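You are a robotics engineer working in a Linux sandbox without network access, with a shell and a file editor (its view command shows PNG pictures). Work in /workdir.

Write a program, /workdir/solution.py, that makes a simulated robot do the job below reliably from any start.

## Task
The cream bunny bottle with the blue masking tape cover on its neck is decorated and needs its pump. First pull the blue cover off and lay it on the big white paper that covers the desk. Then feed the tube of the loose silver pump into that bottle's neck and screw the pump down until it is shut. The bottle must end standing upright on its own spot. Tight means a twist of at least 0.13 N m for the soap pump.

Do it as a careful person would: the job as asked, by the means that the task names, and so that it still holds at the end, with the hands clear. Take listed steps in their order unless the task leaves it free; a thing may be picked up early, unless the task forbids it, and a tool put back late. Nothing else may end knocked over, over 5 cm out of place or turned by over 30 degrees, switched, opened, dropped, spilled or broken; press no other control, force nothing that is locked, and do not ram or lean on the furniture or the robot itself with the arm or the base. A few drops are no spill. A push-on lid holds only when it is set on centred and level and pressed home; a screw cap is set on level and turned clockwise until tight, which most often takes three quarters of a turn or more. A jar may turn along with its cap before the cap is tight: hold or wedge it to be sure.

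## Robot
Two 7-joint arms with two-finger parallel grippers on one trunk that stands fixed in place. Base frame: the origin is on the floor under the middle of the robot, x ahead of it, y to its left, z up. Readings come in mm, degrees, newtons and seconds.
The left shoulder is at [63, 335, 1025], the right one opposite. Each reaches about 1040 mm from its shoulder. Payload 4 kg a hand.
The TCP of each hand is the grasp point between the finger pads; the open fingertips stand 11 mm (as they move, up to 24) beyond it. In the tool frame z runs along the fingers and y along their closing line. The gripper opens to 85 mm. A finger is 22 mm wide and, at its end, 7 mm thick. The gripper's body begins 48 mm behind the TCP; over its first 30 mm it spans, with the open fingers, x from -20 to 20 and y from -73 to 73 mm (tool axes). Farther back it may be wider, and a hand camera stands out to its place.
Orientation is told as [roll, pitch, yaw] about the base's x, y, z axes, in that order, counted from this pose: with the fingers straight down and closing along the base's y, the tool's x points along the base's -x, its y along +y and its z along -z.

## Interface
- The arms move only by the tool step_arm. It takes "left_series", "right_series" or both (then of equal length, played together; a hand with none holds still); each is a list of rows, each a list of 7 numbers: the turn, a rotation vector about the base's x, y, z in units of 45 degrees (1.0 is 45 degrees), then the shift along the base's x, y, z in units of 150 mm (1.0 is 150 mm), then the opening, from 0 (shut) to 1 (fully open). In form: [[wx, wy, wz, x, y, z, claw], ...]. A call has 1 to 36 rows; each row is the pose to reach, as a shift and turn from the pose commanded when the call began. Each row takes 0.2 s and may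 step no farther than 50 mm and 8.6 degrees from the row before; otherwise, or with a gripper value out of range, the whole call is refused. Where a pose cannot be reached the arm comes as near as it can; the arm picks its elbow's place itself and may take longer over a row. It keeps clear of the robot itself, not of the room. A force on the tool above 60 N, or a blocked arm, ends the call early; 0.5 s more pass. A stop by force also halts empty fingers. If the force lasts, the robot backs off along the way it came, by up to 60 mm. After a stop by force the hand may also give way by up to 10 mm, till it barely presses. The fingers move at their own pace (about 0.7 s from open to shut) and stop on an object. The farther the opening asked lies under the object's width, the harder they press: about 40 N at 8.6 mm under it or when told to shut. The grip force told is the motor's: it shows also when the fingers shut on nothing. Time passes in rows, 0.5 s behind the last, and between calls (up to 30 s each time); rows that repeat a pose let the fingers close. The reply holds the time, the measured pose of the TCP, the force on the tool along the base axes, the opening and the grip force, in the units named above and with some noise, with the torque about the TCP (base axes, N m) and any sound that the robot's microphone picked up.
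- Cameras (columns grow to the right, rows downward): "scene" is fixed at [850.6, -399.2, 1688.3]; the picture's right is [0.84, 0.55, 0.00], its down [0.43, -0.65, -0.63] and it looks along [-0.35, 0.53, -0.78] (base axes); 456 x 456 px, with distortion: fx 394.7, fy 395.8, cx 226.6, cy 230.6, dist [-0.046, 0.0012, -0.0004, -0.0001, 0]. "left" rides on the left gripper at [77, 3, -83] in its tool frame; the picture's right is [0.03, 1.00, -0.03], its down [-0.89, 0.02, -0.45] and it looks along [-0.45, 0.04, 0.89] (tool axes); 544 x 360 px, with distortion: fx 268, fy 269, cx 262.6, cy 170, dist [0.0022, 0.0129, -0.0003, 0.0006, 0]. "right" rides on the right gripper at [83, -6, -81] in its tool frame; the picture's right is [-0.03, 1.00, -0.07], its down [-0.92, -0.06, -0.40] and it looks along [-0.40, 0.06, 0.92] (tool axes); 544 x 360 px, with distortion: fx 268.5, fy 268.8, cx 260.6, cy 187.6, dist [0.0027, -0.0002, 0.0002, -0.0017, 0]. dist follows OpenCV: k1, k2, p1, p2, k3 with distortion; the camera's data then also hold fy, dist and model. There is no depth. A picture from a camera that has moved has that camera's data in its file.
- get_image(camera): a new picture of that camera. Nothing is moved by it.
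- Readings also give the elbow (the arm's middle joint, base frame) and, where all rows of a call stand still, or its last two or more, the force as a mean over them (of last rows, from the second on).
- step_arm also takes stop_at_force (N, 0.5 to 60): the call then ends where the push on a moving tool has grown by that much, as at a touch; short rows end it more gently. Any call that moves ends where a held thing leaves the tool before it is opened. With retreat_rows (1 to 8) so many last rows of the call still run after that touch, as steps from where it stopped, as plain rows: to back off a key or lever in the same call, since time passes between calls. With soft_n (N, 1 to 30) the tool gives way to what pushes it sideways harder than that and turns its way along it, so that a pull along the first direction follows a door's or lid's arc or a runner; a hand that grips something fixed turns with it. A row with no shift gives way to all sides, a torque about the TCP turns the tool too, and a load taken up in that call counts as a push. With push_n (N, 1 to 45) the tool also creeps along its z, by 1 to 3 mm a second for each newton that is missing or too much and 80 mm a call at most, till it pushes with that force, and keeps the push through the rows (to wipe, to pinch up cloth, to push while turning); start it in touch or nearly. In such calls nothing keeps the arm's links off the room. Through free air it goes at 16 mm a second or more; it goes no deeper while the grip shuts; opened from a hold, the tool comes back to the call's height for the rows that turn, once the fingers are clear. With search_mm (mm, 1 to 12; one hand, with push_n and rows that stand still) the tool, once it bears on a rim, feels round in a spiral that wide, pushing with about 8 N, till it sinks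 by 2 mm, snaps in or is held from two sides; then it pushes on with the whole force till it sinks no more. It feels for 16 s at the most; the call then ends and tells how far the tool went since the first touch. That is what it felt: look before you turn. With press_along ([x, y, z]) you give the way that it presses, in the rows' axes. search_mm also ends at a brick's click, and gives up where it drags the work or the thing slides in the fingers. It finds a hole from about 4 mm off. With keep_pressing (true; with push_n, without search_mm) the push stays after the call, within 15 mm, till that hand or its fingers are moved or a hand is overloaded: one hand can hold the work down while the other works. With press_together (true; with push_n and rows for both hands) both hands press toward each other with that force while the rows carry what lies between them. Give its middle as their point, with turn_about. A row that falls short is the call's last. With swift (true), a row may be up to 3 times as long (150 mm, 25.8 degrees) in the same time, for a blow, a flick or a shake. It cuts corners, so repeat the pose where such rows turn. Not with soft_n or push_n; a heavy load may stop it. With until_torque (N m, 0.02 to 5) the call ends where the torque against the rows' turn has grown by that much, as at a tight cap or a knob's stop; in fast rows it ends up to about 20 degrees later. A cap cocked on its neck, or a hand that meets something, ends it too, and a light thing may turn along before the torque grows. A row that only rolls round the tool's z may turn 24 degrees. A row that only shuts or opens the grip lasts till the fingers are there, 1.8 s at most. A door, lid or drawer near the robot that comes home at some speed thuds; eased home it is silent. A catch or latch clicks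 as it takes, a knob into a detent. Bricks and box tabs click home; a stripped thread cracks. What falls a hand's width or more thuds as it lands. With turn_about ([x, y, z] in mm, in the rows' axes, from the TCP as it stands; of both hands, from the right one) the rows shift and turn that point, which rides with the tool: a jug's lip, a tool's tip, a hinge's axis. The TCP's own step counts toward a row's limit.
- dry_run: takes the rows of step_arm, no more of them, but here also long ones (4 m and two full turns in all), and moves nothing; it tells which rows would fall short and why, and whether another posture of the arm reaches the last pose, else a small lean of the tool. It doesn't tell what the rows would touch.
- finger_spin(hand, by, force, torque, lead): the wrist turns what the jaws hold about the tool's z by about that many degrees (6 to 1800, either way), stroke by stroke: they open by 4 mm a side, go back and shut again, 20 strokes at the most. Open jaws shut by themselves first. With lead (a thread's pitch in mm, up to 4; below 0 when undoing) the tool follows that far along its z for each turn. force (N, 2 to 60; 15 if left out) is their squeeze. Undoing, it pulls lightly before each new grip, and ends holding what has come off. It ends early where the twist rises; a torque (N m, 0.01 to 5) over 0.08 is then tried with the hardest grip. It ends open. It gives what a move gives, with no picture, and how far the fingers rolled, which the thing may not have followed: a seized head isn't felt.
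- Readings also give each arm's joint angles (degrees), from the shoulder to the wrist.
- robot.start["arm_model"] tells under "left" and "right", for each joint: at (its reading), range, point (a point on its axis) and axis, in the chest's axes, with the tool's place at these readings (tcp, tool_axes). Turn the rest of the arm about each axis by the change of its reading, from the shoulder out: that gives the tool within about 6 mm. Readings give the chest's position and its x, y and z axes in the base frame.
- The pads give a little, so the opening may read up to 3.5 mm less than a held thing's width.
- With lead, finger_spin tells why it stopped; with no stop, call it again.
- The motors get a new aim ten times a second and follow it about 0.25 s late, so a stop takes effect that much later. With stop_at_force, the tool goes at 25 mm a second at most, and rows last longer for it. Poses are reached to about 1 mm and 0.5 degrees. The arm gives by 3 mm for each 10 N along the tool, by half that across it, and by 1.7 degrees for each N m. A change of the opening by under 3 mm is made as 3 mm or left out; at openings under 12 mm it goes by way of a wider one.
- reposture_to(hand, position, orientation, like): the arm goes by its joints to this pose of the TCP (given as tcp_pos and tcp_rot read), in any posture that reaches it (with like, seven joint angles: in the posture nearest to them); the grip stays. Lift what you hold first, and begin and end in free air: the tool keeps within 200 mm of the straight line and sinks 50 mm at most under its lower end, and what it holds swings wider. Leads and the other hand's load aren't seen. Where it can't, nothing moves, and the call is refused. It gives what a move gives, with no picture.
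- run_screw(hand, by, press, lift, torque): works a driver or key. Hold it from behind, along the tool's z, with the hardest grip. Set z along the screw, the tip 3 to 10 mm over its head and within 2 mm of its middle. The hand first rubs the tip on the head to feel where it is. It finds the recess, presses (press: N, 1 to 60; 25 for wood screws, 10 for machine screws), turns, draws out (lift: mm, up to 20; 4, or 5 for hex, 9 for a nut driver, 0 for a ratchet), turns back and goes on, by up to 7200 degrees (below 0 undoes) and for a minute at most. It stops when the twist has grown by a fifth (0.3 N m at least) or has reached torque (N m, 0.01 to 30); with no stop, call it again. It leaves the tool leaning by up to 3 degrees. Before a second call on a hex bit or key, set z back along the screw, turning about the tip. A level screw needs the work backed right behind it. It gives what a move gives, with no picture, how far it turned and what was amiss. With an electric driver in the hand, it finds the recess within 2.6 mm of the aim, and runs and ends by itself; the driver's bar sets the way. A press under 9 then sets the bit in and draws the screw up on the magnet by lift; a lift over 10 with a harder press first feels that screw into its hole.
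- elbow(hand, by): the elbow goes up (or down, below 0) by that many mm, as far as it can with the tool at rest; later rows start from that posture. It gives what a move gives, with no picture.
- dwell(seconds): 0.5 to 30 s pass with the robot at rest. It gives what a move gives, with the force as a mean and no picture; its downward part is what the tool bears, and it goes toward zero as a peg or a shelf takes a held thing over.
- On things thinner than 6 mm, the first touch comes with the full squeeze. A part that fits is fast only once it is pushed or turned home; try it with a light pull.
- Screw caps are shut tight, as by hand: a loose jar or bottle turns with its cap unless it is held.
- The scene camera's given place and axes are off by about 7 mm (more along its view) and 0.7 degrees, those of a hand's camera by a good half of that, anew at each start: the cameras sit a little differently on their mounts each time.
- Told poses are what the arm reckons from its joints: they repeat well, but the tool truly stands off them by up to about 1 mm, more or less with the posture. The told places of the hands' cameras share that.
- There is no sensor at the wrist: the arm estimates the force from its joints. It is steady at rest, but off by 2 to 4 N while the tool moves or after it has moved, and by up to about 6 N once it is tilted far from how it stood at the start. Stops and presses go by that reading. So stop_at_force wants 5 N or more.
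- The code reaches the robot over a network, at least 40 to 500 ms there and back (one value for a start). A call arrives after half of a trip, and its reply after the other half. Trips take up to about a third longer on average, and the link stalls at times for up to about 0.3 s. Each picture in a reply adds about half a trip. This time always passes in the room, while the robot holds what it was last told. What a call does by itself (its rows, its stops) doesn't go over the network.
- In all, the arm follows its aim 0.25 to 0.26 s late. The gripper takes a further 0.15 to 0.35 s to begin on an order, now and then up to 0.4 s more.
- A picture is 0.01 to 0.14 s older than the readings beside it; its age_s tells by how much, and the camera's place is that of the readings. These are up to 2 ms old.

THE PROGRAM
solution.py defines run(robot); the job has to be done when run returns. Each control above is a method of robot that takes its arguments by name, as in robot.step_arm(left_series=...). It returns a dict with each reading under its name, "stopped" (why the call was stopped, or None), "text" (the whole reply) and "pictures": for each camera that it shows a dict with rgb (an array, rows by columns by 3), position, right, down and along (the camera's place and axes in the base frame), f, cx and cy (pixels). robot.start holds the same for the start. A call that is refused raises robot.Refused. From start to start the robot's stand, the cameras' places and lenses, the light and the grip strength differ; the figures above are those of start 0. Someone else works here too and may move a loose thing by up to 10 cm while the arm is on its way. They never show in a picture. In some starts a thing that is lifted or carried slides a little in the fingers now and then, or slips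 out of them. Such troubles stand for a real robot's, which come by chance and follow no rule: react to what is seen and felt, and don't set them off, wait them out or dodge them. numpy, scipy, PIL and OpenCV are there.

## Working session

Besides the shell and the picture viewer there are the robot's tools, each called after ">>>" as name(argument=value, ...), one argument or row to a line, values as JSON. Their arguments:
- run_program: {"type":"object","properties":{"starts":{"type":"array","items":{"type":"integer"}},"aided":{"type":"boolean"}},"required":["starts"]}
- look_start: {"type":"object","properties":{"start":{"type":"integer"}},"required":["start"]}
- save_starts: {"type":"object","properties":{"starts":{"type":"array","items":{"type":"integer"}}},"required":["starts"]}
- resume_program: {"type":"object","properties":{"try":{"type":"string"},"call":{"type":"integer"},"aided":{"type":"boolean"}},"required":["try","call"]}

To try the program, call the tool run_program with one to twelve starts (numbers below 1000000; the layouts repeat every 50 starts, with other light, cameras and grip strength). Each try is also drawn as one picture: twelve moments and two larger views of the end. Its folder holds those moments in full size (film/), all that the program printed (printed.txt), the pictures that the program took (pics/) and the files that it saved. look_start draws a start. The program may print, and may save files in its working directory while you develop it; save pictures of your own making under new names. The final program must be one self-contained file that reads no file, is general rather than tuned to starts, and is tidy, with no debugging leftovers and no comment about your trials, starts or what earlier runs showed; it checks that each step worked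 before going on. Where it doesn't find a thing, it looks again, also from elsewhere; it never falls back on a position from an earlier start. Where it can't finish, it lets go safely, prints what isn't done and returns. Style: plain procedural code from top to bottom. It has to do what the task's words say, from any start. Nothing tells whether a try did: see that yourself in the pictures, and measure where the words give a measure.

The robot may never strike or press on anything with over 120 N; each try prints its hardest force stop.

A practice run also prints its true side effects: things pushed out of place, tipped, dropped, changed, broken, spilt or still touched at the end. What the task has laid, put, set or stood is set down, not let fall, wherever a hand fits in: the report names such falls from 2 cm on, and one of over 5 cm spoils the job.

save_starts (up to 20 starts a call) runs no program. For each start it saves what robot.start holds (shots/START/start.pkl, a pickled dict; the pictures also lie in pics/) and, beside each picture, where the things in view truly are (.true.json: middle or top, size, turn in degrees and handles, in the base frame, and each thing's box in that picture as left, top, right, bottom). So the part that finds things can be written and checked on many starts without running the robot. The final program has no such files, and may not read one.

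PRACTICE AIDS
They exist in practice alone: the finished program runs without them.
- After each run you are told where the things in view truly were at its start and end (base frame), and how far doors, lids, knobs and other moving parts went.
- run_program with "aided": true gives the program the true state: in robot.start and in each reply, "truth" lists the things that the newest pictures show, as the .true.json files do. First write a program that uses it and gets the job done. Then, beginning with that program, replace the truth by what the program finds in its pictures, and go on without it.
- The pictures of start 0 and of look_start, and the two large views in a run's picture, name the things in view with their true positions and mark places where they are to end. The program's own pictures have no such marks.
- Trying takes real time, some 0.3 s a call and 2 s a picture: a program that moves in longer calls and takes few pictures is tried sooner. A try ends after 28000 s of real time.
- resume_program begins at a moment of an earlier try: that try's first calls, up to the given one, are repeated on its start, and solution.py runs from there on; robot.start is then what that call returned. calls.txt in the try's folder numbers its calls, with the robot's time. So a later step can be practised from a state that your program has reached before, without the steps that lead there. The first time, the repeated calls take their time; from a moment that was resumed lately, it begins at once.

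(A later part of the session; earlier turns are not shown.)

```bash
cd /workdir && cat dev/p2_cover.py dev/p3_desk.py
```

```text
# ---------------------------------------------------------------- the blue cover

def blue_blobs(view):
    """Rays to the whole patches of tape blue in a view, with their widths in radians."""
    hsv = cv2.cvtColor(cv2.GaussianBlur(view["rgb"], (0, 0), 0.7), cv2.COLOR_RGB2HSV)
    mask = cv2.inRange(hsv, (96, 105, 45), (116, 255, 255))
    count, labels, boxes, _ = cv2.connectedComponentsWithStats(mask)
    blobs = []
    for k in range(1, count):
        left, top, width, height, area = boxes[k]
        whole = left > 0 and top > 0 and left + width < mask.shape[1] and top + height < mask.shape[0]
        if whole and area > 40 and area > 0.3 * max(width, height) ** 2:
            bundle = rays(view, np.argwhere(labels == k)[:, ::-1])
            solid = (bundle @ view["axes"][:, 2]) ** 3 / view["lens"][0, 0] ** 2
            blobs.append((unit(solid @ bundle), 2 * np.sqrt(solid.sum() / np.pi)))
    return blobs


def find_cover(views, needed=2, slack=1):
    """The middle of the blue thing of the cover's size that most views agree on, or None."""
    seen = [(v["eye"], ray, width) for v in views for ray, width in blue_blobs(v)]
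    if len(seen) < needed:
        return None
    eyes, directions, widths = (np.array(column) for column in zip(*seen))
    best = np.zeros(len(seen), bool)
    for pair in map(list, itertools.combinations(range(len(seen)), 2)):
        if directions[pair[0]] @ directions[pair[1]] < 0.985:
            offsets = meeting_point(eyes[pair], directions[pair]) - eyes
            ranges = (offsets * directions).sum(1)
            misses = np.linalg.norm(np.cross(offsets, directions), axis=1)
            agree = (misses < slack * (2 + 0.006 * ranges)) & (np.abs(widths * ranges - 33) < 8)
            if agree.sum() > best.sum():
                best = agree
    return meeting_point(eyes[best], directions[best]) if best.sum() >= needed else None


def cover_at_height(view, expected):
    """The cover's middle from one view, given its height; the one nearest to where it is expected."""
    found = []
    for ray, width in blue_blobs(view):
        distance = (expected[2] - view["eye"][2]) / min(ray[2], -0.05)
        if abs(width * distance - 33) < 9:
            found.append(view["eye"] + distance * ray)
    return min(found, key=lambda place: np.linalg.norm(place - expected), default=None)


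# ---------------------------------------------------------------- the desk and what stands on it

def from_above(view, image, corner, cell, shape):
    """The image laid onto a level grid (rows along x, columns along y); NaN where unseen."""
    steps = np.column_stack([[0, cell, 0], [cell, 0, 0], corner - view["eye"]])
    return cv2.warpPerspective(image, view["lens"] @ view["axes"].T @ steps, shape[::-1],
                               flags=cv2.INTER_LINEAR | cv2.WARP_INVERSE_MAP, borderValue=[np.nan] * 4)


def tones(view, blur=0.8):
    """Log brightness, redness and greenness of a view; NaN behind the fingers."""
    logs = np.log(cv2.GaussianBlur(view["rgb"].astype(np.float32), (0, 0), blur) + 20)
    image = logs @ np.float32([[1 / 3, 1, -1], [1 / 3, 0, 2], [1 / 3, -1, -1]])
    image[view["visible"] == 0] = np.nan
    return image


def find_desk_height(views, cover):
    """The height at which the grain of the desk lines up best in all views."""
    images = [tones(v)[..., 0].copy() for v in views]
    heights = cover[2] - np.arange(115.0, 175.0)
    scores = []
    for z in heights:
        total, own = 0, 0
        for view, image in zip(views, images):
            flat = from_above(view, image, np.array([cover[0] - 330, cover[1] - 450, z]), 2, (170, 380))
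            slope = np.nan_to_num(np.dstack([cv2.Sobel(flat, -1, 1, 0), cv2.Sobel(flat, -1, 0, 1)]))
            slope /= np.sqrt((slope ** 2).sum(2, keepdims=True) + 0.01)
            total, own = total + slope, own + (slope ** 2).sum()
        scores.append((total ** 2).sum() - own)
    k = int(np.clip(np.argmax(scores), 1, len(scores) - 2))
    before, peak, after = scores[k - 1:k + 2]
    return heights[k] - np.clip((after - before) / (4 * peak - 2 * before - 2 * after), -1, 1)


def middle(stack):
    """The median along the first axis, leaving out NaN."""
    known = np.isfinite(stack).sum(0, keepdims=True)
    return np.take_along_axis(np.sort(stack, 0), known // 2, 0)[0]


def match_exposures(views, corner, cell, shape):
    """The views' tones, shifted to agree on wood and on paper, and their common plan."""
    images = [tones(v, 1.2) for v in views]
    flats = np.array([from_above(v, image, corner, cell, shape) for v, image in zip(views, images)])
    for _ in range(2):
        plan = middle(flats)
        divide = np.nanpercentile(plan[..., 0], [10, 90]).mean()
        for flat, image in zip(flats, images):
            wood = (plan[..., 0] < divide) & (flat[..., 0] < divide)
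            paper = (plan[..., 0] > divide) & (flat[..., 0] > divide)
            if min(wood.sum(), paper.sum()) > 50:
                dark, light = np.median(flat[wood, 0]), np.median(flat[paper, 0])
                low, high = np.median((plan - flat)[wood], 0), np.median((plan - flat)[paper], 0)
                for each in (flat, image):
                    each += low + (high - low) * np.clip((each[..., :1] - dark) / (light - dark), 0, 1)
    return images, middle(flats)


def paper_depths(lightness, offsets):
    """How far inside the sheet's edges each cell lies; offsets count from a point on the sheet."""
    def edge(outward, strip):
        strip = strip & (outward > 0)
        gains = np.cumsum(np.bincount(outward[strip].astype(int), lightness[strip]))
        return np.argmax(gains) - outward

    sheets = []
    for angle in range(-25, 26):
        ahead, aside = offsets @ level(angle), offsets @ level(angle + 90)
        band = (ahead > 0) & (ahead < 250)
        sheets.append(np.minimum.reduce([edge(-ahead, np.abs(aside) < 280), edge(aside, band), edge(-aside, band)]))
    return max(sheets, key=lambda depths: lightness[depths > 0].sum())


def map_desk(views, foot):
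    """A plan of the desk round the bottle's foot: heights of things, and the bare paper."""
    corner, cell, shape = foot - [460, 600, 0], 4, (190, 290)
    places = corner + cell * np.dstack([*np.indices(shape), np.zeros(shape)])
    images, plan = match_exposures(views, corner, cell, shape)
    divide = np.nanpercentile(plan[..., 0], [10, 90]).mean()
    lightness = np.nan_to_num(np.sign(plan[..., 0] - divide) - 0.5)
    depths = paper_depths(lightness, places - foot)

    bare = plan.copy()
    for ground, tolerance in ((depths > 6, 0.35), (depths < -6, 0.45)):
        usual = np.nanmedian(plan[ground], 0)
        odd = ground & (np.linalg.norm((plan - usual) * [1, 0.6, 1.5], axis=2) > tolerance)
        patches, _ = ndimage.label(odd)
        floor = np.isin(patches, patches[:8])
        bare[odd & ~floor] = usual
    layers = []
    for view, image in zip(views, images):
        steps = np.column_stack([[0, cell, 0], [cell, 0, 0], corner - view["eye"]])
        expected = cv2.warpPerspective(bare, view["lens"] @ view["axes"].T @ steps, image.shape[1::-1],
                                       borderValue=[np.nan] * 4)
        surprise = np.nan_to_num(np.linalg.norm(image - expected, axis=2), nan=0.1).clip(0, 0.5)
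        layers.append(np.dstack([image, surprise + 0 * image[..., 0]]))

    # A point is filled where the views agree on it better than they agree with the bare desk.
    heights, dark_heights, standing = np.zeros((3, *shape), np.float32)
    for height in range(10, 275, 8):
        stack = np.array([from_above(v, layer, corner + height * UP, cell, shape) for v, layer in zip(views, layers)])
        count, tone = np.isfinite(stack[..., 0]).sum(0), middle(stack[..., :3])
        scatter = np.nansum(np.linalg.norm(stack[..., :3] - tone, axis=3).clip(0, 0.5), 0)
        evidence = np.nansum(stack[..., 3], 0) / np.maximum(count, 6) - scatter / np.maximum(count - 1, 1)
        filled = ndimage.gaussian_filter(evidence, 1) > 0.11
        heights[filled] = height
        dark_heights[filled & (tone[..., 0] < divide)] = height
        standing += filled & (height < 30)
    # Pale points are easily taken for the paper; they count only over a broad foot.
    broad = ndimage.binary_dilation(ndimage.binary_opening(standing, iterations=4), iterations=3)
    heights = np.where(broad | (heights < 45), heights, dark_heights)
    # Flat tops come out with a cone on them, which no view can see behind.
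    flattened = cv2.morphologyEx(heights, cv2.MORPH_OPEN, cv2.getStructuringElement(cv2.MORPH_ELLIPSE, (13, 13)))
    heights = np.where((flattened > 80) & (heights < flattened + 50), flattened, heights)

    shade = np.nan_to_num(plan)
    marks = np.linalg.norm(cv2.GaussianBlur(shade, (0, 0), 1) - cv2.GaussianBlur(shade, (0, 0), 2.5), axis=2) > 0.02
    room = cell * ndimage.distance_transform_edt(~((marks & (depths > 30)) | (heights > 0)))
    return {"corner": corner, "cell": cell, "places": places, "heights": heights, "room": np.minimum(room, depths), "paper": depths,
            "plan": plan,  #D
            }
```

```bash
cd /workdir && cat dev/p4_shape.py
```

```text
# ---------------------------------------------------------------- fitting shapes to edges

# Rods (from, to, radius). The pump counts from the middle of its collar, with its
# spout along x and its head up z; the bottle counts from the middle of its mouth.
COLLAR = [((0, 0, -7.5), (0, 0, 7.5), 15.4)]
HEAD = [((0, 0, 7.5), (0, 0, 14), 6.3), ((0, 0, 14), (0, 0, 30), 3.5),
        ((0, 0, 30), (0, 0, 37), 10), ((0, 0, 37), (0, 0, 42), 10.8)]
SPOUT = [((10, 0, 37), (48, 0, 37), 2.8)]
TUBE = [((0, 0, -22), (0, 0, -7.5), 4.8), ((0, 0, -121), (0, 0, -22), 2.25)]
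PUMP = COLLAR + HEAD + SPOUT + TUBE
NECK = [((0, 0, -16), (0, 0, 0), 12.5), ((0, 0, -0.1), (0, 0, 0), 9.5)]


def edge_field(view):
    """Edge strength (0 to 1) times the cosine and sine of twice the edge's normal angle."""
    if "edges" not in view:
        image = tones(view, 0.7) * np.float32([1, 0.6, 0.4])
        gx, gy = cv2.Sobel(image, -1, 1, 0), cv2.Sobel(image, -1, 0, 1)
        field = np.dstack([(gx * gx - gy * gy).sum(2), (2 * gx * gy).sum(2)])
        view["edges"] = np.nan_to_num(field / ((gx * gx + gy * gy).sum(2, keepdims=True) + 0.06))
    return view["edges"]


def outline(rods, eye):
    """Points and tangents of the sides and rims of rods that an eye can see."""
    points, tangents = [], []
    for start, end, radius in rods:
        axis, length = unit(end - start), np.linalg.norm(end - start)
        side = np.cross(axis, eye - start)
        front, sine = unit(np.cross(side, axis)), min(1.0, radius / np.linalg.norm(side))
        for sign in (-1, 1):
            line = np.linspace(start, end, int(length / 1.5) + 2)[1:-1]
            points.append(line + radius * (sine * front + sign * np.sqrt(1 - sine ** 2) * unit(side)))
            tangents.append(np.tile(axis, (len(line), 1)))
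        if radius > 6:
            spokes = level(np.linspace(0, 360, int(4 * radius), endpoint=False)) @ [front, unit(side), axis]
            points += [start + radius * spokes, end + radius * spokes]
            tangents += [np.cross(axis, spokes)] * 2
    points, tangents = np.vstack(points), np.vstack(tangents)
    sight = points[:, None] + unit(eye - points)[:, None] * np.geomspace(1, 130, 30)[:, None]
    clear = np.ones(len(points), bool)
    for start, end, radius in rods:
        along = (sight - start) @ unit(end - start)
        within = ((sight - start) ** 2).sum(2) - along ** 2 < (radius - 0.15) ** 2
        clear &= ~(within & (along > 0) & (along < np.linalg.norm(end - start))).any(1)
    return points[clear], tangents[clear]


def edge_support(views, rods, size, place, axes, changes=np.zeros((1, 6)), blur=0.3):
    """How well the pictures show the outline, for each small change (shift, turn) of its pose."""
    rods = [(np.multiply(a, size), np.multiply(b, size), radius * size) for a, b, radius in rods]
    total, count = np.zeros(len(changes)), 0
    for view in views:
        points, tangents = (each @ axes.T for each in outline(rods, (view["eye"] - place) @ axes))
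        pixels = project(view, place + points)
        shown = ndimage.map_coordinates(view["visible"], pixels.T[::-1], order=0) > 0
        if shown.any():
            du, dv = unit(project(view, place + points + tangents) - pixels)[shown].T
            moved = place + changes[:, None, :3] + points[shown] @ turn(-changes[:, 3:])
            softness = max(0.6, blur * view["lens"][0, 0] / np.linalg.norm(place - view["eye"]))
            found = cv2.remap(cv2.GaussianBlur(edge_field(view), (0, 0), softness),
                              project(view, moved).astype(np.float32), None, cv2.INTER_LINEAR)
            total += found[..., 0] @ (dv * dv - du * du) - found[..., 1] @ (2 * du * dv)
        count += max(shown.sum(), 0.5 * len(shown), 1)
    return total / count


def fit_shape(views, rods, size, place, axes, shifts=(), turns=()):
    """The pose, within about the given shifts and turns, that the pictures support best."""
    freedoms = np.array([[*s, 0, 0, 0] for s in shifts] + [[0, 0, 0, *t] for t in turns], float)
    random = np.random.default_rng(0)
    state, spread = np.zeros(len(freedoms)), np.eye(len(freedoms))
    for blur in np.geomspace(2.0, 0.3, 10):
        steps = random.multivariate_normal(0 * state, spread, 500)
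        merit = edge_support(views, rods, size, place, axes, steps @ freedoms, blur)
        best = steps[np.argsort(merit - 0.003 * ((state + steps) ** 2).sum(1))[-30:]]
        step, spread = best[-10:].mean(0), 0.2 * spread + np.atleast_2d(np.cov(best.T))
        state, place, axes = state + step, place + (step @ freedoms)[:3], turn((step @ freedoms)[3:]) @ axes
    return place, axes, edge_support(views, rods, size, place, axes)[0]


def lying_axes(azimuth, side):
    """Axes of the pump lying with its tube toward azimuth and its spout to the left (1) or right (-1)."""
    z = unit(0.02 * UP - level(azimuth))
    y = unit(np.cross(z, level(azimuth + 90 * side) - 0.2 * UP))
    return np.column_stack([np.cross(y, z), y, z])


def fit_lying_pump(views, size, place, axes, slack):
    """The lying pump's pose, and how sure it is that all its parts are there."""
    place, axes, _ = fit_shape(views, PUMP, size, place, axes, slack * np.eye(3)[:2], [slack * UP])
    parts = [edge_support(views, part, size, place, axes)[0] for part in (COLLAR, HEAD, SPOUT, TUBE)]
    return place, axes, float(np.prod(np.maximum(parts, 0.02)) ** 0.25)


def find_lying_pump(views, size, centre, span):
    """Search the desk within span of centre for the pump's outline, in every direction."""
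    cell, count = 2.0, int(span)
    corner = centre + [-span, -span, 15.3 * size]
    field, seen = 0, 0
    for view in views:
        flat = from_above(view, tones(view), corner, cell, (count, count)) * np.float32([1, 0.6, 0.4])
        gx, gy = cv2.Sobel(flat, -1, 0, 1), cv2.Sobel(flat, -1, 1, 0)
        edges = ((gx + 1j * gy) ** 2).sum(2) * (1 / ((gx * gx + gy * gy).sum(2) + 0.15))
        field, seen = field + np.nan_to_num(edges), seen + np.isfinite(edges)
    padded = (count + 80, count + 80)
    spectrum = np.fft.fft2(field / np.maximum(seen, 0.4 * len(views)), padded)
    best, poses = np.zeros((count, count)), np.zeros((count, count, 2))
    for azimuth, side in itertools.product(range(0, 360, 5), (-1, 1)):
        axes, match = lying_axes(azimuth, side), 1
        for part in (COLLAR + HEAD, SPOUT, TUBE):
            rods = [(np.multiply(a, size), np.multiply(b, size), radius * size) for a, b, radius in part]
            points, tangents = (each @ axes.T for each in outline(rods, 500 * UP @ axes))
            stencil = np.zeros(padded, complex)
            np.add.at(stencil, tuple(np.rint(-points.T[:2] / cell).astype(int)), -(tangents @ [1, -1j, 0]) ** 2)
            match = match * np.maximum(np.fft.ifft2(spectrum * np.fft.fft2(stencil)).real[:count, :count] / len(points), 0.02)
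        poses[match > best] = azimuth, side
        best = np.maximum(best, match)
    peaks = np.argwhere(best == ndimage.maximum_filter(best, 9))
    peaks = peaks[np.argsort(-best[tuple(peaks.T)])[:3]]
    fits = [fit_lying_pump(views, size, corner + [i * cell, j * cell, 0], lying_axes(*poses[i, j]), 2.5) for i, j in peaks]
    return max(fits, key=lambda fit: fit[2])
```

```bash
cd /workdir && cat dev/p5_arms.py dev/p6_plan.py
```

```text
# ---------------------------------------------------------------- moving the arms

def require(condition, trouble):
    if not condition:
        raise RuntimeError(trouble)


def pose(job, hand):
    turned = Rotation.from_euler("xyz", job["now"][hand + "_tcp_rot"], degrees=True).as_matrix()
    return np.array(job["now"][hand + "_tcp_pos"], float), turned @ FINGERS_DOWN


def gap(job, hand):
    return job["now"][hand + "_finger_gap"]


def look(job, camera):
    reply = job["robot"].get_image(camera=camera)
    view = make_view(camera, reply["pictures"][camera], pose(job, camera) if camera in HANDS else None)
    dev_view(job, camera, reply, view)  #D
    return corrected(view, job["mounts"]) if "mounts" in job else view


def follow(job, paths, **options):
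    """Lead hands through lists of poses; gives the reason if they were stopped."""
    origins = {hand: pose(job, hand) for hand in paths}
    for first in range(0, max(map(len, paths.values())), 36):
        series = {}
        for hand, path in paths.items():
            place, axes = origins[hand]
            series[hand + "_series"] = [
                np.r_[Rotation.from_matrix(a @ axes.T).as_rotvec(degrees=True) / 45, (p - place) / 150,
                      job["opening"][hand] / 85].tolist() for p, a in path[first:first + 36]]
            origins[hand] = path[:first + 36][-1]
        job["now"] = job["robot"].step_arm(**series, **options)
        dev_step(job, paths)  #D
        if job["now"]["stopped"]:
            return job["now"]["stopped"]
    return None


def glide(job, goals, pace=40, **options):
    """Move hands straight to their poses, by at most pace a row."""
    legs, rows = {}, 1
    for hand, (place, axes) in goals.items():
        here, held = pose(job, hand)
        shift, swing = place - here, Rotation.from_matrix(axes @ held.T).as_rotvec(degrees=True)
        legs[hand] = here, held, shift, swing
        rows = max(rows, int(np.ceil(max(np.linalg.norm(shift), 5.5 * np.linalg.norm(swing)) / pace)))
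    shares = np.arange(1, rows + 1) / rows
    return follow(job, {hand: [(here + k * shift, turn(k * swing) @ held) for k in shares]
                        for hand, (here, held, shift, swing) in legs.items()}, **options)


def move(job, hand, place, axes=None, **options):
    return glide(job, {hand: (place, pose(job, hand)[1] if axes is None else axes)}, **options)


def nudge(job, hand, shift, **options):
    return move(job, hand, pose(job, hand)[0] + shift, **options)


def arrive(job, hand, place, axes=None, within=2, **options):
    """Move through free air, and insist on getting there."""
    for _ in range(2):
        stopped = move(job, hand, place, axes, **options)
        if np.linalg.norm(pose(job, hand)[0] - place) < within:
            return
        require(not stopped, f"the {hand} hand was {stopped}")
    require(np.linalg.norm(pose(job, hand)[0] - place) < within + 3, f"the {hand} hand cannot reach its place")


def grip(job, hand, opening):
    job["opening"][hand] = opening
    follow(job, {hand: [pose(job, hand)] * 3})
    return gap(job, hand)


def holding(job, hand):
    return gap(job, hand) > job["opening"][hand] + 2.5


def chain(job, hand, joints):
    """Tool places and axes, and the joints' points and axes, for rows of joint angles."""
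    model = job["model"][hand]
    turned, shift = np.tile(np.eye(3), (len(joints), 1, 1)), job["chest"]
    points, axles = [], []
    for point, axle, angles in zip(np.array(model["point"]), unit(model["axis"]), (joints - model["at"]).T):
        points.append(turned @ point + shift)
        axles.append(turned @ axle)
        turned = turned @ turn(angles[:, None] * axle)
        shift = points[-1] - turned @ point
    return (turned @ model["tcp"] + shift, turned @ np.transpose(model["tool_axes"]),
            np.stack(points, 1), np.stack(axles, 1))


def solve_joints(job, hand, place, axes, joints):
    """Joint angles for a pose from rows of guesses, the third joint kept; and their misfits."""
    joints = np.array(joints, float)
    for _ in range(40):
        places, turned, points, axles = chain(job, hand, joints)
        error = np.hstack([(place - places) / 300, Rotation.from_matrix(axes @ turned.transpose(0, 2, 1)).as_rotvec()])
        rates = np.concatenate([np.cross(axles, places[:, None] - points) / 300, axles], 2)
        rates[:, 2] = 0
        step = (rates @ np.linalg.solve(rates.transpose(0, 2, 1) @ rates + 1e-3 * np.eye(6), error[..., None]))[..., 0]
        joints += np.degrees(step / np.maximum(1, np.abs(step).max(1, keepdims=True) / 0.4))
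    return (joints + 180) % 360 - 180, np.linalg.norm(error, axis=1)


def best_posture(job, hand, place, axes):
    """Joint angles with the elbow up, the wrist untwisted and room to every limit."""
    guesses = list(itertools.product([10], [20], [0, -15, 15, -30, 30], [90], [-70, 0, 70], [-50, 50], [-150, 0, 150]))
    joints, misfit = solve_joints(job, hand, place, axes, guesses)
    low, high = np.transpose(job["model"][hand]["range"])
    margin = np.minimum(joints - low, high - joints).min(1)
    return joints[np.argmin(1e4 * misfit + 20 * np.maximum(0, 8 - margin) + np.abs(joints) @ [0.5, 0, 2, 0, 0.5, 0, 0])]


def overreach(job, hand, place, axes, reach=REACH):
    """The level shift by which a pose lies beyond the arm's reach."""
    arm = place - WRIST * axes[:, 2] - job["chest"] - job["model"][hand]["point"][1]
    flat = arm * [1, 1, 0]
    return unit(flat) * max(0, np.linalg.norm(flat) - np.sqrt(max(reach ** 2 - arm[2] ** 2, 0)))


def raised(job, hand, place, axes, height, reach=REACH):
    place = place + max(0, height - place[2]) * UP
    return place - overreach(job, hand, place, axes, reach)


def swing_over(job, hand, place, axes, height):
    """Go by the joints, at the given height, to above a pose, in the posture that suits it."""
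    posture = best_posture(job, hand, place, axes)
    for stride, reach in ((70, REACH - 25), (40, REACH - 60), (25, REACH - 100)):
        now = np.array(job["now"][hand + "_joint angles"])
        goal = solve_joints(job, hand, raised(job, hand, place, axes, height, reach), axes, [posture])[0][0]
        stages = np.linspace(now, goal, int(np.abs(goal - now).max() / stride) + 2)[1:]
        try:
            for joints, spot, turned in zip(stages, *chain(job, hand, stages)[:2]):
                job["now"] = job["robot"].reposture_to(
                    hand=hand, position=raised(job, hand, spot, turned, height, reach).tolist(), like=joints.tolist(),
                    orientation=Rotation.from_matrix(turned @ FINGERS_DOWN).as_euler("xyz", degrees=True).tolist())
                dev_step(job, [hand], joints)  #D
                require(not job["now"]["stopped"], f"the {hand} hand was {job['now']['stopped']}")
            return
        except job["robot"].Refused:
            log("REFUSED", sys.exc_info()[1], np.round(joints))  #D
            move(job, hand, raised(job, hand, *pose(job, hand), height, reach - 40))
    arrive(job, hand, raised(job, hand, place, axes, height), axes)


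def rise(job, hand, load=0):
    """Lift the hand, and what hangs from it by load, above everything on the desk."""
    for height, reach in ((190, REACH), (FREE_AIR + load, REACH - 30)):
        if pose(job, hand)[0][2] < job["foot"][2] + height - 5:
            move(job, hand, raised(job, hand, *pose(job, hand), job["foot"][2] + height, reach))


def travel(job, hand, place, axes, load=0):
    rise(job, hand, load)
    swing_over(job, hand, place, axes, job["foot"][2] + FREE_AIR + load)
    arrive(job, hand, place, axes)


def let_go(job, hand):
    """Open the hand, draw it back along its fingers and lift it."""
    grip(job, hand, 85 if hand == "left" else 55)
    if pose(job, hand)[0][2] < job["foot"][2] + 200:
        nudge(job, hand, -45 * pose(job, hand)[1][:, 2], pace=12)
    rise(job, hand)


# ---------------------------------------------------------------- looking round and finding room

# Balls (x, y, z, radius) in the tool frame that fill a hand, its camera and the wrist.
HAND_BALLS = np.array(
    [(0, side * y, z, radius) for side in (-1, 1) for y, z, radius in ((36, -10, 13), (48, -45, 20), (45, -75, 22), (25, -310, 50))]
    + [(x, side * 20, z, radius) for side in (-1, 1) for x, z, radius in ((-38, -104, 18), (-38, -122, 18), (62, -168, 28))]
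    + [(0, 0, -z, 47) for z in range(105, 340, 30)] + [(88, 0, -102, 30)], float)


def first_look(job):
    """Raise the hands and turn their cameras about till the blue cover is seen; gives its rough place."""
    height = job["chest"][2] + 215
    glide(job, {hand: (raised(job, hand, *pose(job, hand), height), pose(job, hand)[1]) for hand in HANDS})
    glide(job, {hand: (np.array([450, side * 200, height]), attitude(0, 75, False)) for hand, side in SIDES})
    views = [look(job, hand) for hand in HANDS]
    for ahead, aside, azimuth in ((560, 280, 0), (620, 170, 0), (560, 280, -35), (560, 280, 35)):
        for hand, side in SIDES:
            swing_over(job, hand, np.array([ahead, side * aside, height]), attitude(azimuth - 18 * side, 38), height)
        views += [look(job, camera) for camera in HANDS + ("scene",)]
        cover = find_cover(views, needed=3, slack=3)
        if cover is not None:
            return cover, views
    raise RuntimeError("no bottle with a blue cover is to be seen")


def look_round(job, centre, sides=SIDES):
    """Views from the hands as they circle high above a point."""
    views = []
    for back, aside, up, azimuth, pitch in ((220, 140, 315, 30, 55), (380, 170, 350, 8, 32), (360, 450, 340, 40, 30),
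                                            (230, 330, 320, 5, 55), (130, 450, 280, 60, 32), (80, 240, 260, 45, 45)):
        for hand, side in sides:
            place = centre + [-back, side * aside - 60, up]
            swing_over(job, hand, place, attitude(-side * azimuth, pitch), place[2])
            views.append(look(job, hand))
    return views


def on_bottle(job, height):
    """The point of the bottle's axis at a height given for the standard size."""
    return job["foot"] + height * job["size"] * UP


def survey(job):
    """Look at the desk from many sides; find the bottle, the pump and the free room."""
    if "mounts" in job:
        views = look_round(job, on_bottle(job, COVER_MIDDLE)) + [look(job, "scene")]
    else:
        cover, views = first_look(job)
        views += look_round(job, cover)
        job["mounts"] = calibrate(views)
        views = [corrected(view, job["mounts"]) for view in views]
    cover = find_cover(views, needed=3)
    require(cover is not None, "the views of the blue cover do not agree")
    job["foot"] = np.array([cover[0], cover[1], find_desk_height(views, cover)])
    job["size"] = (cover[2] - job["foot"][2]) / COVER_MIDDLE
    job["desk"] = map_desk(views, job["foot"])
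    job["space"] = free_space(job)
    job["pump"] = find_lying_pump(views, job["size"], job["foot"] - [80, 80, 0], 320)[:2]
    dev_survey(job, views)  #D


def search(job, find, name):
    """Look round for a thing that has gone astray; the left hand leaves the bottle if it is in the way."""
    for _ in range(2):
        sides = SIDES[1:] if holding(job, "left") else SIDES
        place = find(job, look_round(job, on_bottle(job, COVER_MIDDLE), sides) + [look(job, "scene")])
        log("search", name, None if place is None else place - job["foot"])  #D
        if holding(job, "left") and (place is None or place[1] > job["foot"][1] - 60):
            let_go(job, "left")
        if place is not None:
            return place
    raise RuntimeError(f"the {name} is nowhere to be seen")


def free_space(job):
    """Distances to the nearest standing thing, the bottle aside, on a grid above the desk."""
    desk = job["desk"]
    heights = np.where(np.linalg.norm(desk["places"] - job["foot"], axis=2) > 70, desk["heights"], 0)
    levels = np.arange(0, 360, desk["cell"])
    return desk["cell"] * ndimage.distance_transform_edt(np.maximum(levels, 35) > heights[..., None])


def crowding(job, hand, poses, mind_bottle=False):
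    """A cost that grows as the hand, in these poses, nears other things or the end of its reach."""
    balls = np.array([place + HAND_BALLS[:, :3] @ axes.T for place, axes in poses])
    cells = (balls - job["desk"]["corner"]) / job["desk"]["cell"]
    clear = ndimage.map_coordinates(job["space"], np.moveaxis(cells, -1, 0), order=1, cval=200)
    if mind_bottle:
        offsets = balls - job["foot"]
        beside = np.linalg.norm(offsets[..., :2], axis=2) - 42 * job["size"]
        clear = np.minimum(clear, np.maximum(beside, offsets[..., 2] - NECK_TOP * job["size"]))
    lack = max(0, 30 - (clear - HAND_BALLS[:, 3]).min())
    return 0.1 * lack ** 2 + 30 * max(np.linalg.norm(overreach(job, hand, *each)) for each in poses)


def way_in(job, hand, place, axes, back):
    """Poses along the way down from free air and then along the fingers to a place."""
    hover = place - back * axes[:, 2]
    above = raised(job, hand, hover, axes, job["foot"][2] + FREE_AIR)
    return [(spot, axes) for spot in (*np.linspace(above, hover, 5), *np.linspace(hover, place, 4))]
```

```bash
cd /workdir && cat dev/p7_cover.py dev/p9_run.py
```

```text
# ---------------------------------------------------------------- the bottle and its cover

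def cover_near(job, camera, expected, within):
    """The cover's middle if a new picture shows it about where it is expected, else None."""
    seen = cover_at_height(look(job, camera), expected)
    log("cover seen", camera, None if seen is None else seen - expected)  #D
    return seen if seen is not None and np.linalg.norm(seen - expected) < within else None


def bottle_grasp(job, shunned):
    """The left hand's pose at the bottle's foot, from the side that has room."""
    choices = []
    for azimuth in range(-114, -15, 2):
        place, axes = on_bottle(job, 21) - 10 * level(azimuth), attitude(azimuth, 24)
        cost = (crowding(job, "left", way_in(job, "left", place, axes, 45)) + 0.02 * (azimuth + 80) ** 2
                + sum(100 * (abs(azimuth - other) < 20) for other in shunned))
        choices.append((cost, place, axes))
    log("left", min(choices, key=lambda choice: choice[0])[0])  #D
    return min(choices, key=lambda choice: choice[0])[1:]


def hold_bottle(job):
    """Take the bottle by its foot with the left hand, while the right one watches that it stays put."""
    shunned = []
    for _ in range(4):
        if holding(job, "left"):
            return
        place, axes = bottle_grasp(job, shunned)
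        job["left azimuth"], job["mouth"] = bearing(axes[:, 2]), None
        hover = place - 45 * axes[:, 2]
        travel(job, "left", raised(job, "left", hover, axes, job["foot"][2] + 190), axes)
        for goal in (raised(job, "left", hover, axes, job["foot"][2] + 115), hover, place, place):
            if job["covered"] and cover_near(job, "right", on_bottle(job, COVER_MIDDLE), 6) is None:
                break
            move(job, "left", goal, axes, pace=10, stop_at_force=12)
            if np.linalg.norm(pose(job, "left")[0] - goal) > 6:
                shunned.append(job["left azimuth"])
                break
        else:
            if abs(grip(job, "left", 0) - FOOT_WIDTH * job["size"]) < 7:
                return
        let_go(job, "left")
        if job["covered"]:
            survey(job)
    raise RuntimeError("the left hand gets no hold of the bottle")


def cover_grasp(job, cover, azimuth, pitch):
    axes = attitude(azimuth, pitch)
    return cover + 5.5 * job["size"] * UP - 16 * axes[:, 2], axes


def choose_spot(job, pitch):
    """Cost, place and hand azimuth for setting the cover on bare paper, away from the bottle and the pump."""
    desk, (collar, pump_axes) = job["desk"], job["pump"]
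    places, room = desk["places"][::3, ::3].reshape(-1, 3), desk["room"][::3, ::3].ravel()
    pump = collar + np.outer(np.linspace(-125, 45, 12) * job["size"], pump_axes[:, 2])
    to_pump = np.linalg.norm(places[:, None] - pump, axis=2).min(1)
    to_bottle = np.linalg.norm(places - job["foot"], axis=1)
    costs = (2 * np.maximum(0, 45 - room) + 2 * np.maximum(0, 65 - to_pump) + 0.1 * to_bottle
             + 2 * np.maximum(0, 50 - desk["paper"][::3, ::3].ravel()))
    usable = (room > 12) & (to_bottle > 90) & ((places - job["foot"]) @ level(job["left azimuth"]) > 0)
    choices = []
    for spot, cost in zip(places[usable] + 10 * job["size"] * UP, costs[usable]):
        for azimuth in range(-15, 61, 15):
            poses = [cover_grasp(job, spot + k * UP, azimuth, pitch) for k in (0, 60)]
            choices.append((cost + crowding(job, "right", poses, True) + 0.1 * abs(azimuth - 25), spot, azimuth))
    require(choices, "the paper has no free spot for the cover")
    return min(choices, key=lambda choice: choice[0])


def ease_off(job):
    """Draw the gripped cover up, never far ahead of how far it has come; true once it is free."""
    bottom, asked = pose(job, "right")[0][2], 0
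    for _ in range(60):
        risen = pose(job, "right")[0][2] - bottom
        if risen > 36 or not holding(job, "right"):
            return risen > 36
        step = np.clip(risen + 9 - asked, 0, 6)
        asked += step
        if nudge(job, "right", step * UP, pace=1.5):
            asked = pose(job, "right")[0][2] - bottom
    nudge(job, "right", -min(asked, 15) * UP, pace=1.5)
    return False


def pull_cover(job):
    """Pull the cover straight up off the neck; gives the hand's pitch."""
    hold_bottle(job)
    cover, choices = on_bottle(job, COVER_MIDDLE), []
    for pitch in (35, 45):
        spot_cost = choose_spot(job, pitch)[0]
        for azimuth in np.arange(job["left azimuth"] + 75, 91, 5):
            place, axes = cover_grasp(job, cover, azimuth, pitch)
            cost = crowding(job, "right", way_in(job, "right", place, axes, 60) + [(place + 45 * UP, axes)])
            choices.append((cost + spot_cost + 0.3 * abs(azimuth - 35) - 0.5 * pitch, azimuth, pitch))
    _, azimuth, pitch = min(choices)
    log("cover", min(choices))  #D
    place, axes = cover_grasp(job, cover, azimuth, pitch)
    job["opening"]["right"] = 60
    travel(job, "right", place - 60 * axes[:, 2], axes)
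    seen = cover_near(job, "right", cover, 20)
    job["covered"] = seen is not None
    require(job["covered"], "the cover is not on the neck")
    arrive(job, "right", place + np.clip(seen - cover, -3, 3), axes, pace=15)
    require(abs(grip(job, "right", 0) - COVER_WIDTH * job["size"]) < 5, "the fingers missed the cover")
    require(ease_off(job), "the cover did not come off in the fingers")
    job["covered"] = False
    return pitch


def lost_cover(job, views):
    return find_cover(views, slack=1.5)


def pick_cover_up(job):
    """Find the cover where it has fallen and take it again; gives the hand's pitch."""
    cover = search(job, lost_cover, "cover")
    cost, azimuth, pitch = min(
        (crowding(job, "right", way_in(job, "right", *cover_grasp(job, cover, azimuth, pitch), 70), True)
         + 0.1 * abs(azimuth - 25) + abs(pitch - 45), azimuth, pitch)
        for azimuth, pitch in itertools.product(range(-60, 121, 10), (30, 35, 45, 55)))
    require(cost < 150, "the cover lies out of reach")
    place, axes = cover_grasp(job, cover, azimuth, pitch)
    job["opening"]["right"] = 60
    travel(job, "right", place - 70 * axes[:, 2], axes)
    cover = cover_near(job, "right", cover, 20)
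    require(cover is not None, "the cover has moved on")
    arrive(job, "right", *cover_grasp(job, cover, azimuth, pitch), within=5, pace=10, stop_at_force=12)
    require(grip(job, "right", 0) > 12, "the fingers missed the cover")
    nudge(job, "right", 30 * UP, pace=10)
    return pitch


def cover_on_paper(job):
    cell = (job["cover"] - job["desk"]["corner"])[:2, None] / job["desk"]["cell"]
    return ndimage.map_coordinates(job["desk"]["paper"], cell, order=1)[0] > 10


def set_down(job, place, axes):
    """Lower what the right hand holds till it touches the desk, and leave it there."""
    for height in (60, 16):
        arrive(job, "right", place + height * UP, axes, pace=20)
        require(holding(job, "right"), "it slipped out of the fingers")
    move(job, "right", place - 12 * UP, axes, pace=1.5, stop_at_force=7)
    require(holding(job, "right"), "it slipped out of the fingers")
    grip(job, "right", 55)
    nudge(job, "right", 50 * UP, pace=15)


def move_cover(job):
    """Take the cover, from the neck or from where it fell, and lay it on the paper."""
    pitch = pull_cover(job) if job["covered"] else pick_cover_up(job)
    _, spot, azimuth = choose_spot(job, pitch)
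    log("spot", _, spot - job["foot"], azimuth)  #D
    here, (place, axes) = pose(job, "right")[0], cover_grasp(job, spot, azimuth, pitch)
    above = raised(job, "right", place, axes, here[2])
    if crowding(job, "right", [(each, axes) for each in np.linspace(here, above, 6)], here[2] < spot[2] + 100) > 10:
        travel(job, "right", place + 60 * UP, axes)
    else:
        arrive(job, "right", above, axes, pace=25)
    set_down(job, place, axes)
    job["cover"] = cover_near(job, "right", spot, 40)
    require(job["cover"] is not None and cover_on_paper(job), "the cover did not stay on the paper")


# ---------------------------------------------------------------- the job

def leave_bottle(job):
    """Take the left hand away, and see that the bottle stands and the cover still lies on the paper."""
    let_go(job, "left")
    measure_standing_pump(job)
    require(np.linalg.norm(job["pump"][0] - on_bottle(job, COLLAR_SHUT)) < 15, "the bottle is off its spot")
    let_go(job, "right")


def keep_trying(job, step, tries):
    for _ in range(tries - 1):
        try:
            return step(job)
        except (RuntimeError, job["robot"].Refused) as trouble:
            print("Trying again:", trouble)
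            log("TROUBLE", trouble)  #D
            let_go(job, "right")
    return step(job)


def clear_away(job):
    """Let go with both hands and draw them back to the robot."""
    for hand, side in reversed(SIDES):
        try:
            let_go(job, hand)
            height = job["chest"][2] + 205
            swing_over(job, hand, np.array([300, side * 250, height]), attitude(0, 85), height)
        except (RuntimeError, job["robot"].Refused) as trouble:
            print("Not fully drawn back:", trouble)


def run(robot):
    warnings.simplefilter("ignore")
    job = {"robot": robot, "now": robot.start, "model": robot.start["arm_model"],
           "chest": np.array(robot.start["chest position"], float), "opening": {"left": 85, "right": 85},
           "covered": True, "pump astray": False, "turned": 0, "squeeze": 6}
    dev_start(job)  #D
    steps = [("finding the bottle", survey, 1), ("laying the cover on the paper", move_cover, 6),
             ("feeding the pump into the neck", insert_pump, 6), ("screwing the pump shut", screw_pump, 3),
             ("leaving the bottle upright on its spot", leave_bottle, 1)]
    try:
        while steps:
            keep_trying(job, *steps[0][1:])
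            steps.pop(0)
        print("Done.")
    except (RuntimeError, robot.Refused) as trouble:
        print(f"Stopped, as {trouble}. Not done: " + "; ".join(step[0] for step in steps) + ".")
    except Exception:  #D
        dev_crash()  #D
    if "foot" in job:
        clear_away(job)
    dev_end(job)  #D
```

```bash
cd /workdir && cat dev/p8_pump.py
```

```text
# ---------------------------------------------------------------- setting the pump in

def collar_grasp(collar, azimuth, back=0.0):
    """The right hand's pose at the upright collar, or drawn back from it."""
    axes = attitude(azimuth, SIDE_PITCH)
    return collar + (COLLAR_BITE + 0.25 * back) * UP - back * level(azimuth) - 13 * axes[:, 2], axes


def choose_stroke(job):
    """The azimuths between which the right hand has room to swing round the neck."""
    collar = on_bottle(job, COLLAR_SHUT)
    azimuths = np.arange(round(job["left azimuth"]) + 80, 96, 3)
    costs = [crowding(job, "right", [collar_grasp(collar, a, back) for back in (0, 25, 50, 70)]
                      + [collar_grasp(collar + 70 * level(a - 90) + 50 * UP, a, 30)]) for a in azimuths]
    spans = [(max(costs[i:j + 1]) - 0.6 * (azimuths[j] - azimuths[i]) + 0.004 * (azimuths[j] + azimuths[i] - 80) ** 2, j, i)
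             for i, j in itertools.combinations(range(len(azimuths)), 2) if 20 <= azimuths[j] - azimuths[i] <= 54]
    _, first, last = min(spans)
    log("stroke", azimuths[first], azimuths[last], azimuths[0], np.round(costs))  #D
    return float(azimuths[first]), float(azimuths[last])


def measure_mouth(job):
    """Find the middle of the open mouth with the hand turned as it will be to set the pump in."""
    mouth = on_bottle(job, NECK_TOP)
    place, axes = collar_grasp(mouth, job["stroke"][0])
    job["opening"]["right"] = 85
    travel(job, "right", place + 60 * UP - 50 * axes[:, 2], axes)
    views = [look(job, "right")]
    for shift in (50 * UP - 60 * level(job["stroke"][0] + 50), 12 * UP):
        arrive(job, "right", place + shift, axes, pace=25)
        views.append(look(job, "right"))
    found, _, support = max((fit_shape(views, NECK, job["size"], mouth, np.eye(3), slack * np.eye(3)) for slack in (2, 5)),
                            key=lambda fit: fit[2])
    log("mouth", found - mouth, support, dev_mouth(found))  #D
    require(support > 0.3, "the open mouth is not to be made out")
    return found


def pump_grasp(collar, pump_axes):
    axes = attitude(bearing(-pump_axes[:, 2]), 91 - SIDE_PITCH, False)
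    return collar + COLLAR_BITE * pump_axes[:, 2] - 13 * axes[:, 2], axes


def lost_pump(job, views):
    collar, pump_axes, support = find_lying_pump(views, job["size"], job["foot"] - [80, 80, 0], 380)
    log("lost pump", support, dev_pump(collar, pump_axes))  #D
    if support < 0.2:
        return None
    job["pump"] = collar, pump_axes
    return collar


def pick_pump(job):
    """Take the lying pump by its collar, so that it hangs upright from a hand at the side."""
    job["opening"]["right"], views = 60, []
    place, axes = pump_grasp(*job["pump"])
    log("pick", crowding(job, "right", way_in(job, "right", place, axes, 60), True))  #D
    travel(job, "right", raised(job, "right", place, axes, place[2] + 150), axes)
    for height in (60, 20, 0):
        views = views[-1:] + [look(job, "right")]
        collar, pump_axes, support = fit_lying_pump(views, job["size"], *job["pump"], 2)
        log("pump seen", collar - job["pump"][0], support, edge_support(views[-1:], PUMP, job["size"], collar, pump_axes)[0], dev_pump(collar, pump_axes))  #D
        require(support > 0.2 and edge_support(views[-1:], PUMP, job["size"], collar, pump_axes)[0] > 0.25,
                "the pump is not where it lay")
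        job["pump"] = collar, pump_axes
        place, axes = pump_grasp(collar, pump_axes)
        arrive(job, "right", place + height * UP, axes, pace=10 + height / 3)
    job["collar width"] = grip(job, "right", 0)
    if abs(job["collar width"] - COLLAR_WIDTH * job["size"]) > 4:
        grip(job, "right", 60)
        raise RuntimeError("the fingers missed the pump's collar")
    place, axes = pose(job, "right")
    job["held"] = (collar - place) @ axes * [1, 0, 1], axes.T @ pump_axes
    nudge(job, "right", 60 * UP, pace=12)


def held_pump(job):
    """Collar and axes of the pump in the right hand."""
    place, axes = pose(job, "right")
    return place + axes @ job["held"][0], axes @ job["held"][1]


def measure_held_pump(job):
    """See how the pump sits in the right hand, where it may have slid."""
    require(holding(job, "right"), "the pump slipped out of the fingers")
    place, axes = pose(job, "right")
    views, (collar, pump_axes) = [look(job, "right")], held_pump(job)
    log("held before", dev_pump(collar, pump_axes))  #D
    fits = [fit_shape(views, PUMP, job["size"], collar, pump_axes, axes.T * [[slack], [0.7], [slack]],
                      [1.5 * slack * axes[:, 1], 2 * slack * pump_axes[:, 2]]) for slack in (1.2, 4, 8)]
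    collar, pump_axes, support = fits[int(np.argmax([fit[2] for fit in fits] + np.array([0.04, 0, 0])))]
    log("held", job["held"][0], (collar - place) @ axes, np.array([fit[2] for fit in fits]), dev_pump(collar, pump_axes))  #D
    require(support > 0.2, "the pump is not to be made out in the hand")
    job["held"] = (collar - place) @ axes, axes.T @ pump_axes


def upright_pose(job, collar):
    """The right hand's pose that holds the pump upright with its collar at a place."""
    offset, held_axes = job["held"]
    pitch = np.degrees(np.arctan2(-held_axes[2, 2], held_axes[0, 2]))
    require(-10 < pitch - SIDE_PITCH < 20, "the pump has swung round in the fingers")
    axes = attitude(job["stroke"][0], pitch)
    return collar - axes @ offset, axes


def feed_tube(job):
    """Hang the pump over the mouth and lower the tube through it."""
    mouth, length = job["mouth"], TUBE_LENGTH * job["size"]
    travel(job, "right", *upright_pose(job, mouth + (length + 30) * UP), load=70)
    for aside in (0, 0, 5, -5):
        for height in (25, 10):
            measure_held_pump(job)
            arrive(job, "right", *upright_pose(job, mouth + (length + height) * UP + aside * level(job["stroke"][0])), pace=10)
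        if not nudge(job, "right", -40 * UP, pace=3, stop_at_force=7):
            measure_held_pump(job)
            collar, pump_axes = held_pump(job)
            log("tube off", np.linalg.norm(np.cross(mouth - collar, pump_axes[:, 2])))  #D
            if np.linalg.norm(np.cross(mouth - collar, pump_axes[:, 2])) < 11:
                stopped = move(job, "right", *upright_pose(job, mouth + 40 * UP), pace=5, stop_at_force=8)
                if not stopped or not holding(job, "right"):
                    return
        nudge(job, "right", (mouth[2] + length + 25 - held_pump(job)[0][2]) * UP, pace=10)
    raise RuntimeError("the tube does not go into the neck")


def insert_pump(job):
    """Fetch the pump and feed its tube into the neck, till the collar rests on it."""
    if job["pump astray"]:
        search(job, lost_pump, "pump")
    hold_bottle(job)
    if job["mouth"] is None:
        job["stroke"] = choose_stroke(job)
        job["mouth"] = measure_mouth(job)
    job["pump astray"] = True
    pick_pump(job)
    try:
        feed_tube(job)
    except RuntimeError:
        if holding(job, "right"):
            place, axes = pump_grasp(*job["pump"])
            travel(job, "right", place + 100 * UP, axes, load=70)
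            set_down(job, place, axes)
        raise
    if holding(job, "right"):
        measure_held_pump(job)
        move(job, "right", *upright_pose(job, job["mouth"] + 30 * UP), pace=4, stop_at_force=8)
        move(job, "right", *upright_pose(job, job["mouth"] - 8 * UP), pace=1.5, stop_at_force=7)
    job["pump"] = job["mouth"], held_pump(job)[1]
    if holding(job, "right"):
        seat_collar(job)


def seat_collar(job):
    """Press the gripped collar lightly and feel round till it sinks onto the thread."""
    log("depth", (held_pump(job)[0] - job["mouth"]) / job["size"])  #D
    if held_pump(job)[0][2] > job["mouth"][2]:
        follow(job, {"right": [pose(job, "right")] * 3}, push_n=8, search_mm=4, press_along=[0, 0, -1])
    else:
        nudge(job, "right", -6 * UP, pace=1, stop_at_force=6)
    job["pump"], job["turned"] = held_pump(job), 0
    look(job, "right"); log("depth", (held_pump(job)[0] - job["mouth"]) / job["size"], dev_pump(*job["pump"]))  #D


# ---------------------------------------------------------------- screwing it down

def measure_standing_pump(job):
    """See how high the pump stands on the neck and where its spout points."""
    views, (collar, expected) = [look(job, "right")], job["pump"]
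    collar = fit_shape(views, COLLAR + HEAD, job["size"], collar, np.eye(3), np.diag([1.5, 1.5, 3]))[0]
    spout = max(range(0, 360, 3), key=lambda a: edge_support(views, SPOUT, job["size"], collar, turn(a * UP), blur=1)[0]
                + 0.05 * level(a) @ expected[:, 0])
    collar, axes, support = fit_shape(views, COLLAR + HEAD + SPOUT, job["size"], collar, turn(spout * UP), np.eye(3), np.diag([1, 1, 3]))
    log("standing", collar - job["mouth"], support, edge_support(views, SPOUT, job["size"], collar, axes)[0], wrapped(bearing(expected[:, 0]) - bearing(axes[:, 0])), dev_pump(collar, axes))  #D
    require(support > 0.22, "the pump is not to be seen on the neck")
    job["turned"] += wrapped(bearing(expected[:, 0]) - bearing(axes[:, 0]))
    job["pump"] = collar, axes


def note_turn(job, angle):
    job["turned"] += angle
    job["pump"] = job["pump"][0] - THREAD_LEAD * angle / 360 * UP, turn(-angle * UP) @ job["pump"][1]


def twist(job, hand):
    """The torque about the bottle's axis that a hand feels."""
    lever = (pose(job, hand)[0] - job["mouth"]) / 1000
    return job["now"][hand + "_wrist_torque"][2] + np.cross(lever, job["now"][hand + "_force"])[2]


def twist_between_hands(job):
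    """The clockwise torque from pump to bottle, with the offset that the readings have in this pose."""
    readings = []
    for _ in range(4):
        job["now"] = job["robot"].dwell(seconds=0.5)
        readings += [twist(job, "right"), -twist(job, "left")]
    log("twists", np.array(readings))  #D
    return np.mean(readings)


def turn_collar(job, angle, **options):
    """Swing the gripping hand clockwise round the neck; gives the reason if it was stopped."""
    place, axes = pose(job, "right")
    centre = place + axes @ (job["held"][0] * [1, 0, 1])
    path = [(centre + turn(-a * UP) @ (place - centre) - THREAD_LEAD * a / 360 * UP, turn(-a * UP) @ axes)
            for a in np.linspace(0, angle, int(abs(angle) / 1.5) + 2)[1:]]
    stopped = follow(job, {"right": path}, **options)
    note_turn(job, bearing(axes[:, 2]) - bearing(pose(job, "right")[1][:, 2]))
    log("turned", job["turned"], twist(job, "left"), twist(job, "right"), job["now"]["left_force"], job["now"]["right_gripper_force"])  #D
    return stopped


def push_spout_past(job):
    """Push the spout round with the shut fingertips, past the side from which the hand grips."""
    azimuth, (collar, pump_axes) = job["stroke"][0], job["pump"]
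    axes, toward, left = attitude(azimuth, SIDE_PITCH), -level(azimuth), level(azimuth + 90)
    hub = collar + 39 * job["size"] * UP - 24 * axes[:, 2]
    arc = [(33 * np.cos(a), (33 if a > 0 else 70) * np.sin(a) - 8) for a in np.radians(np.arange(-60, 69, 4))]
    path = [(hub + out * toward + across * left, axes) for out, across in arc]
    arrive(job, "right", path[0][0] + 55 * toward, axes, pace=15)
    grip(job, "right", 0)
    arrive(job, "right", path[0][0], axes, pace=10)
    follow(job, {"right": path}, stop_at_force=10)
    note_turn(job, wrapped(bearing(pump_axes[:, 0]) - azimuth - 120))
    nudge(job, "right", 50 * toward - 5 * left, pace=12)


def stand_back(job):
    """Draw the open hand clear of the spout, swing it back to where a stroke begins, and look."""
    collar, first, azimuth = job["pump"][0], job["stroke"][0], bearing(pose(job, "right")[1][:, 2])
    back = SPOUT_REACH * job["size"] + 10
    grip(job, "right", job["collar width"] + 14)
    if pose(job, "right")[0][2] > collar[2] + 80:
        travel(job, "right", *collar_grasp(collar, first, back + 10))
        azimuth = first
    move(job, "right", *collar_grasp(collar, azimuth, back), pace=15)
    follow(job, {"right": [collar_grasp(collar, a, back) for a in np.linspace(azimuth, first, 10)]})
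    measure_standing_pump(job)


def spout_side(job):
    """How far the spout is past the side from which a stroke begins, clockwise."""
    return wrapped(job["stroke"][0] + 180 - bearing(job["pump"][1][:, 0]))


def take_collar(job):
    """Grip the collar anew where a stroke begins, with the spout out of the way."""
    for _ in range(3):
        if abs(spout_side(job)) < 52:
            push_spout_past(job)
            stand_back(job)
    require(abs(spout_side(job)) >= 52, "the spout stays in the hand's way")
    collar, pump_axes = job["pump"]
    arrive(job, "right", *collar_grasp(collar, job["stroke"][0]), pace=12)
    require(abs(grip(job, "right", job["collar width"] - job["squeeze"]) - job["collar width"]) < 3, "the fingers missed the collar")
    place, axes = pose(job, "right")
    job["held"] = (collar - place) @ axes, axes.T @ pump_axes


def screw_stroke(job):
    """Turn the collar by one swing of the hand; gives the torque if it came to a stop, else 0."""
    swing, slack = job["stroke"][0] - job["stroke"][1], twist(job, "left")
    parts = int(np.ceil(swing / 18))
    for _ in range(parts):
        if turn_collar(job, swing / parts, until_torque=0.5) or slack - twist(job, "left") > TIGHT:
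            turn_collar(job, 4)
            if slack - twist(job, "left") > TIGHT / 2:
                loaded = twist_between_hands(job)
                grip(job, "right", job["collar width"] + 14)
                return loaded - twist_between_hands(job)
    return 0


def screw_pump(job):
    """Turn the collar clockwise, stroke by stroke, till it is down and bears the torque."""
    if not holding(job, "right"):
        stand_back(job)
    for _ in range(30):
        if not holding(job, "right"):
            take_collar(job)
        if job["pump"][0][2] > job["mouth"][2] + 2 or job["turned"] > 600:
            seat_collar(job)
        torque = screw_stroke(job)
        expected = job["turned"]
        stand_back(job)
        log("STROKE", torque, job["turned"], expected)  #D
        if torque > TIGHT and job["pump"][0][2] < job["mouth"][2] - (1 if job["turned"] > 250 else 5):
            print(f"The pump is shut after {job['turned']:.0f} degrees, with {torque:.2f} N m.")
            return
        if torque > TIGHT:
            take_collar(job)
            turn_collar(job, -20)
            seat_collar(job)
        elif job["turned"] < expected - 12:
            job["squeeze"] += 4
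    raise RuntimeError("the pump does not come tight")
```

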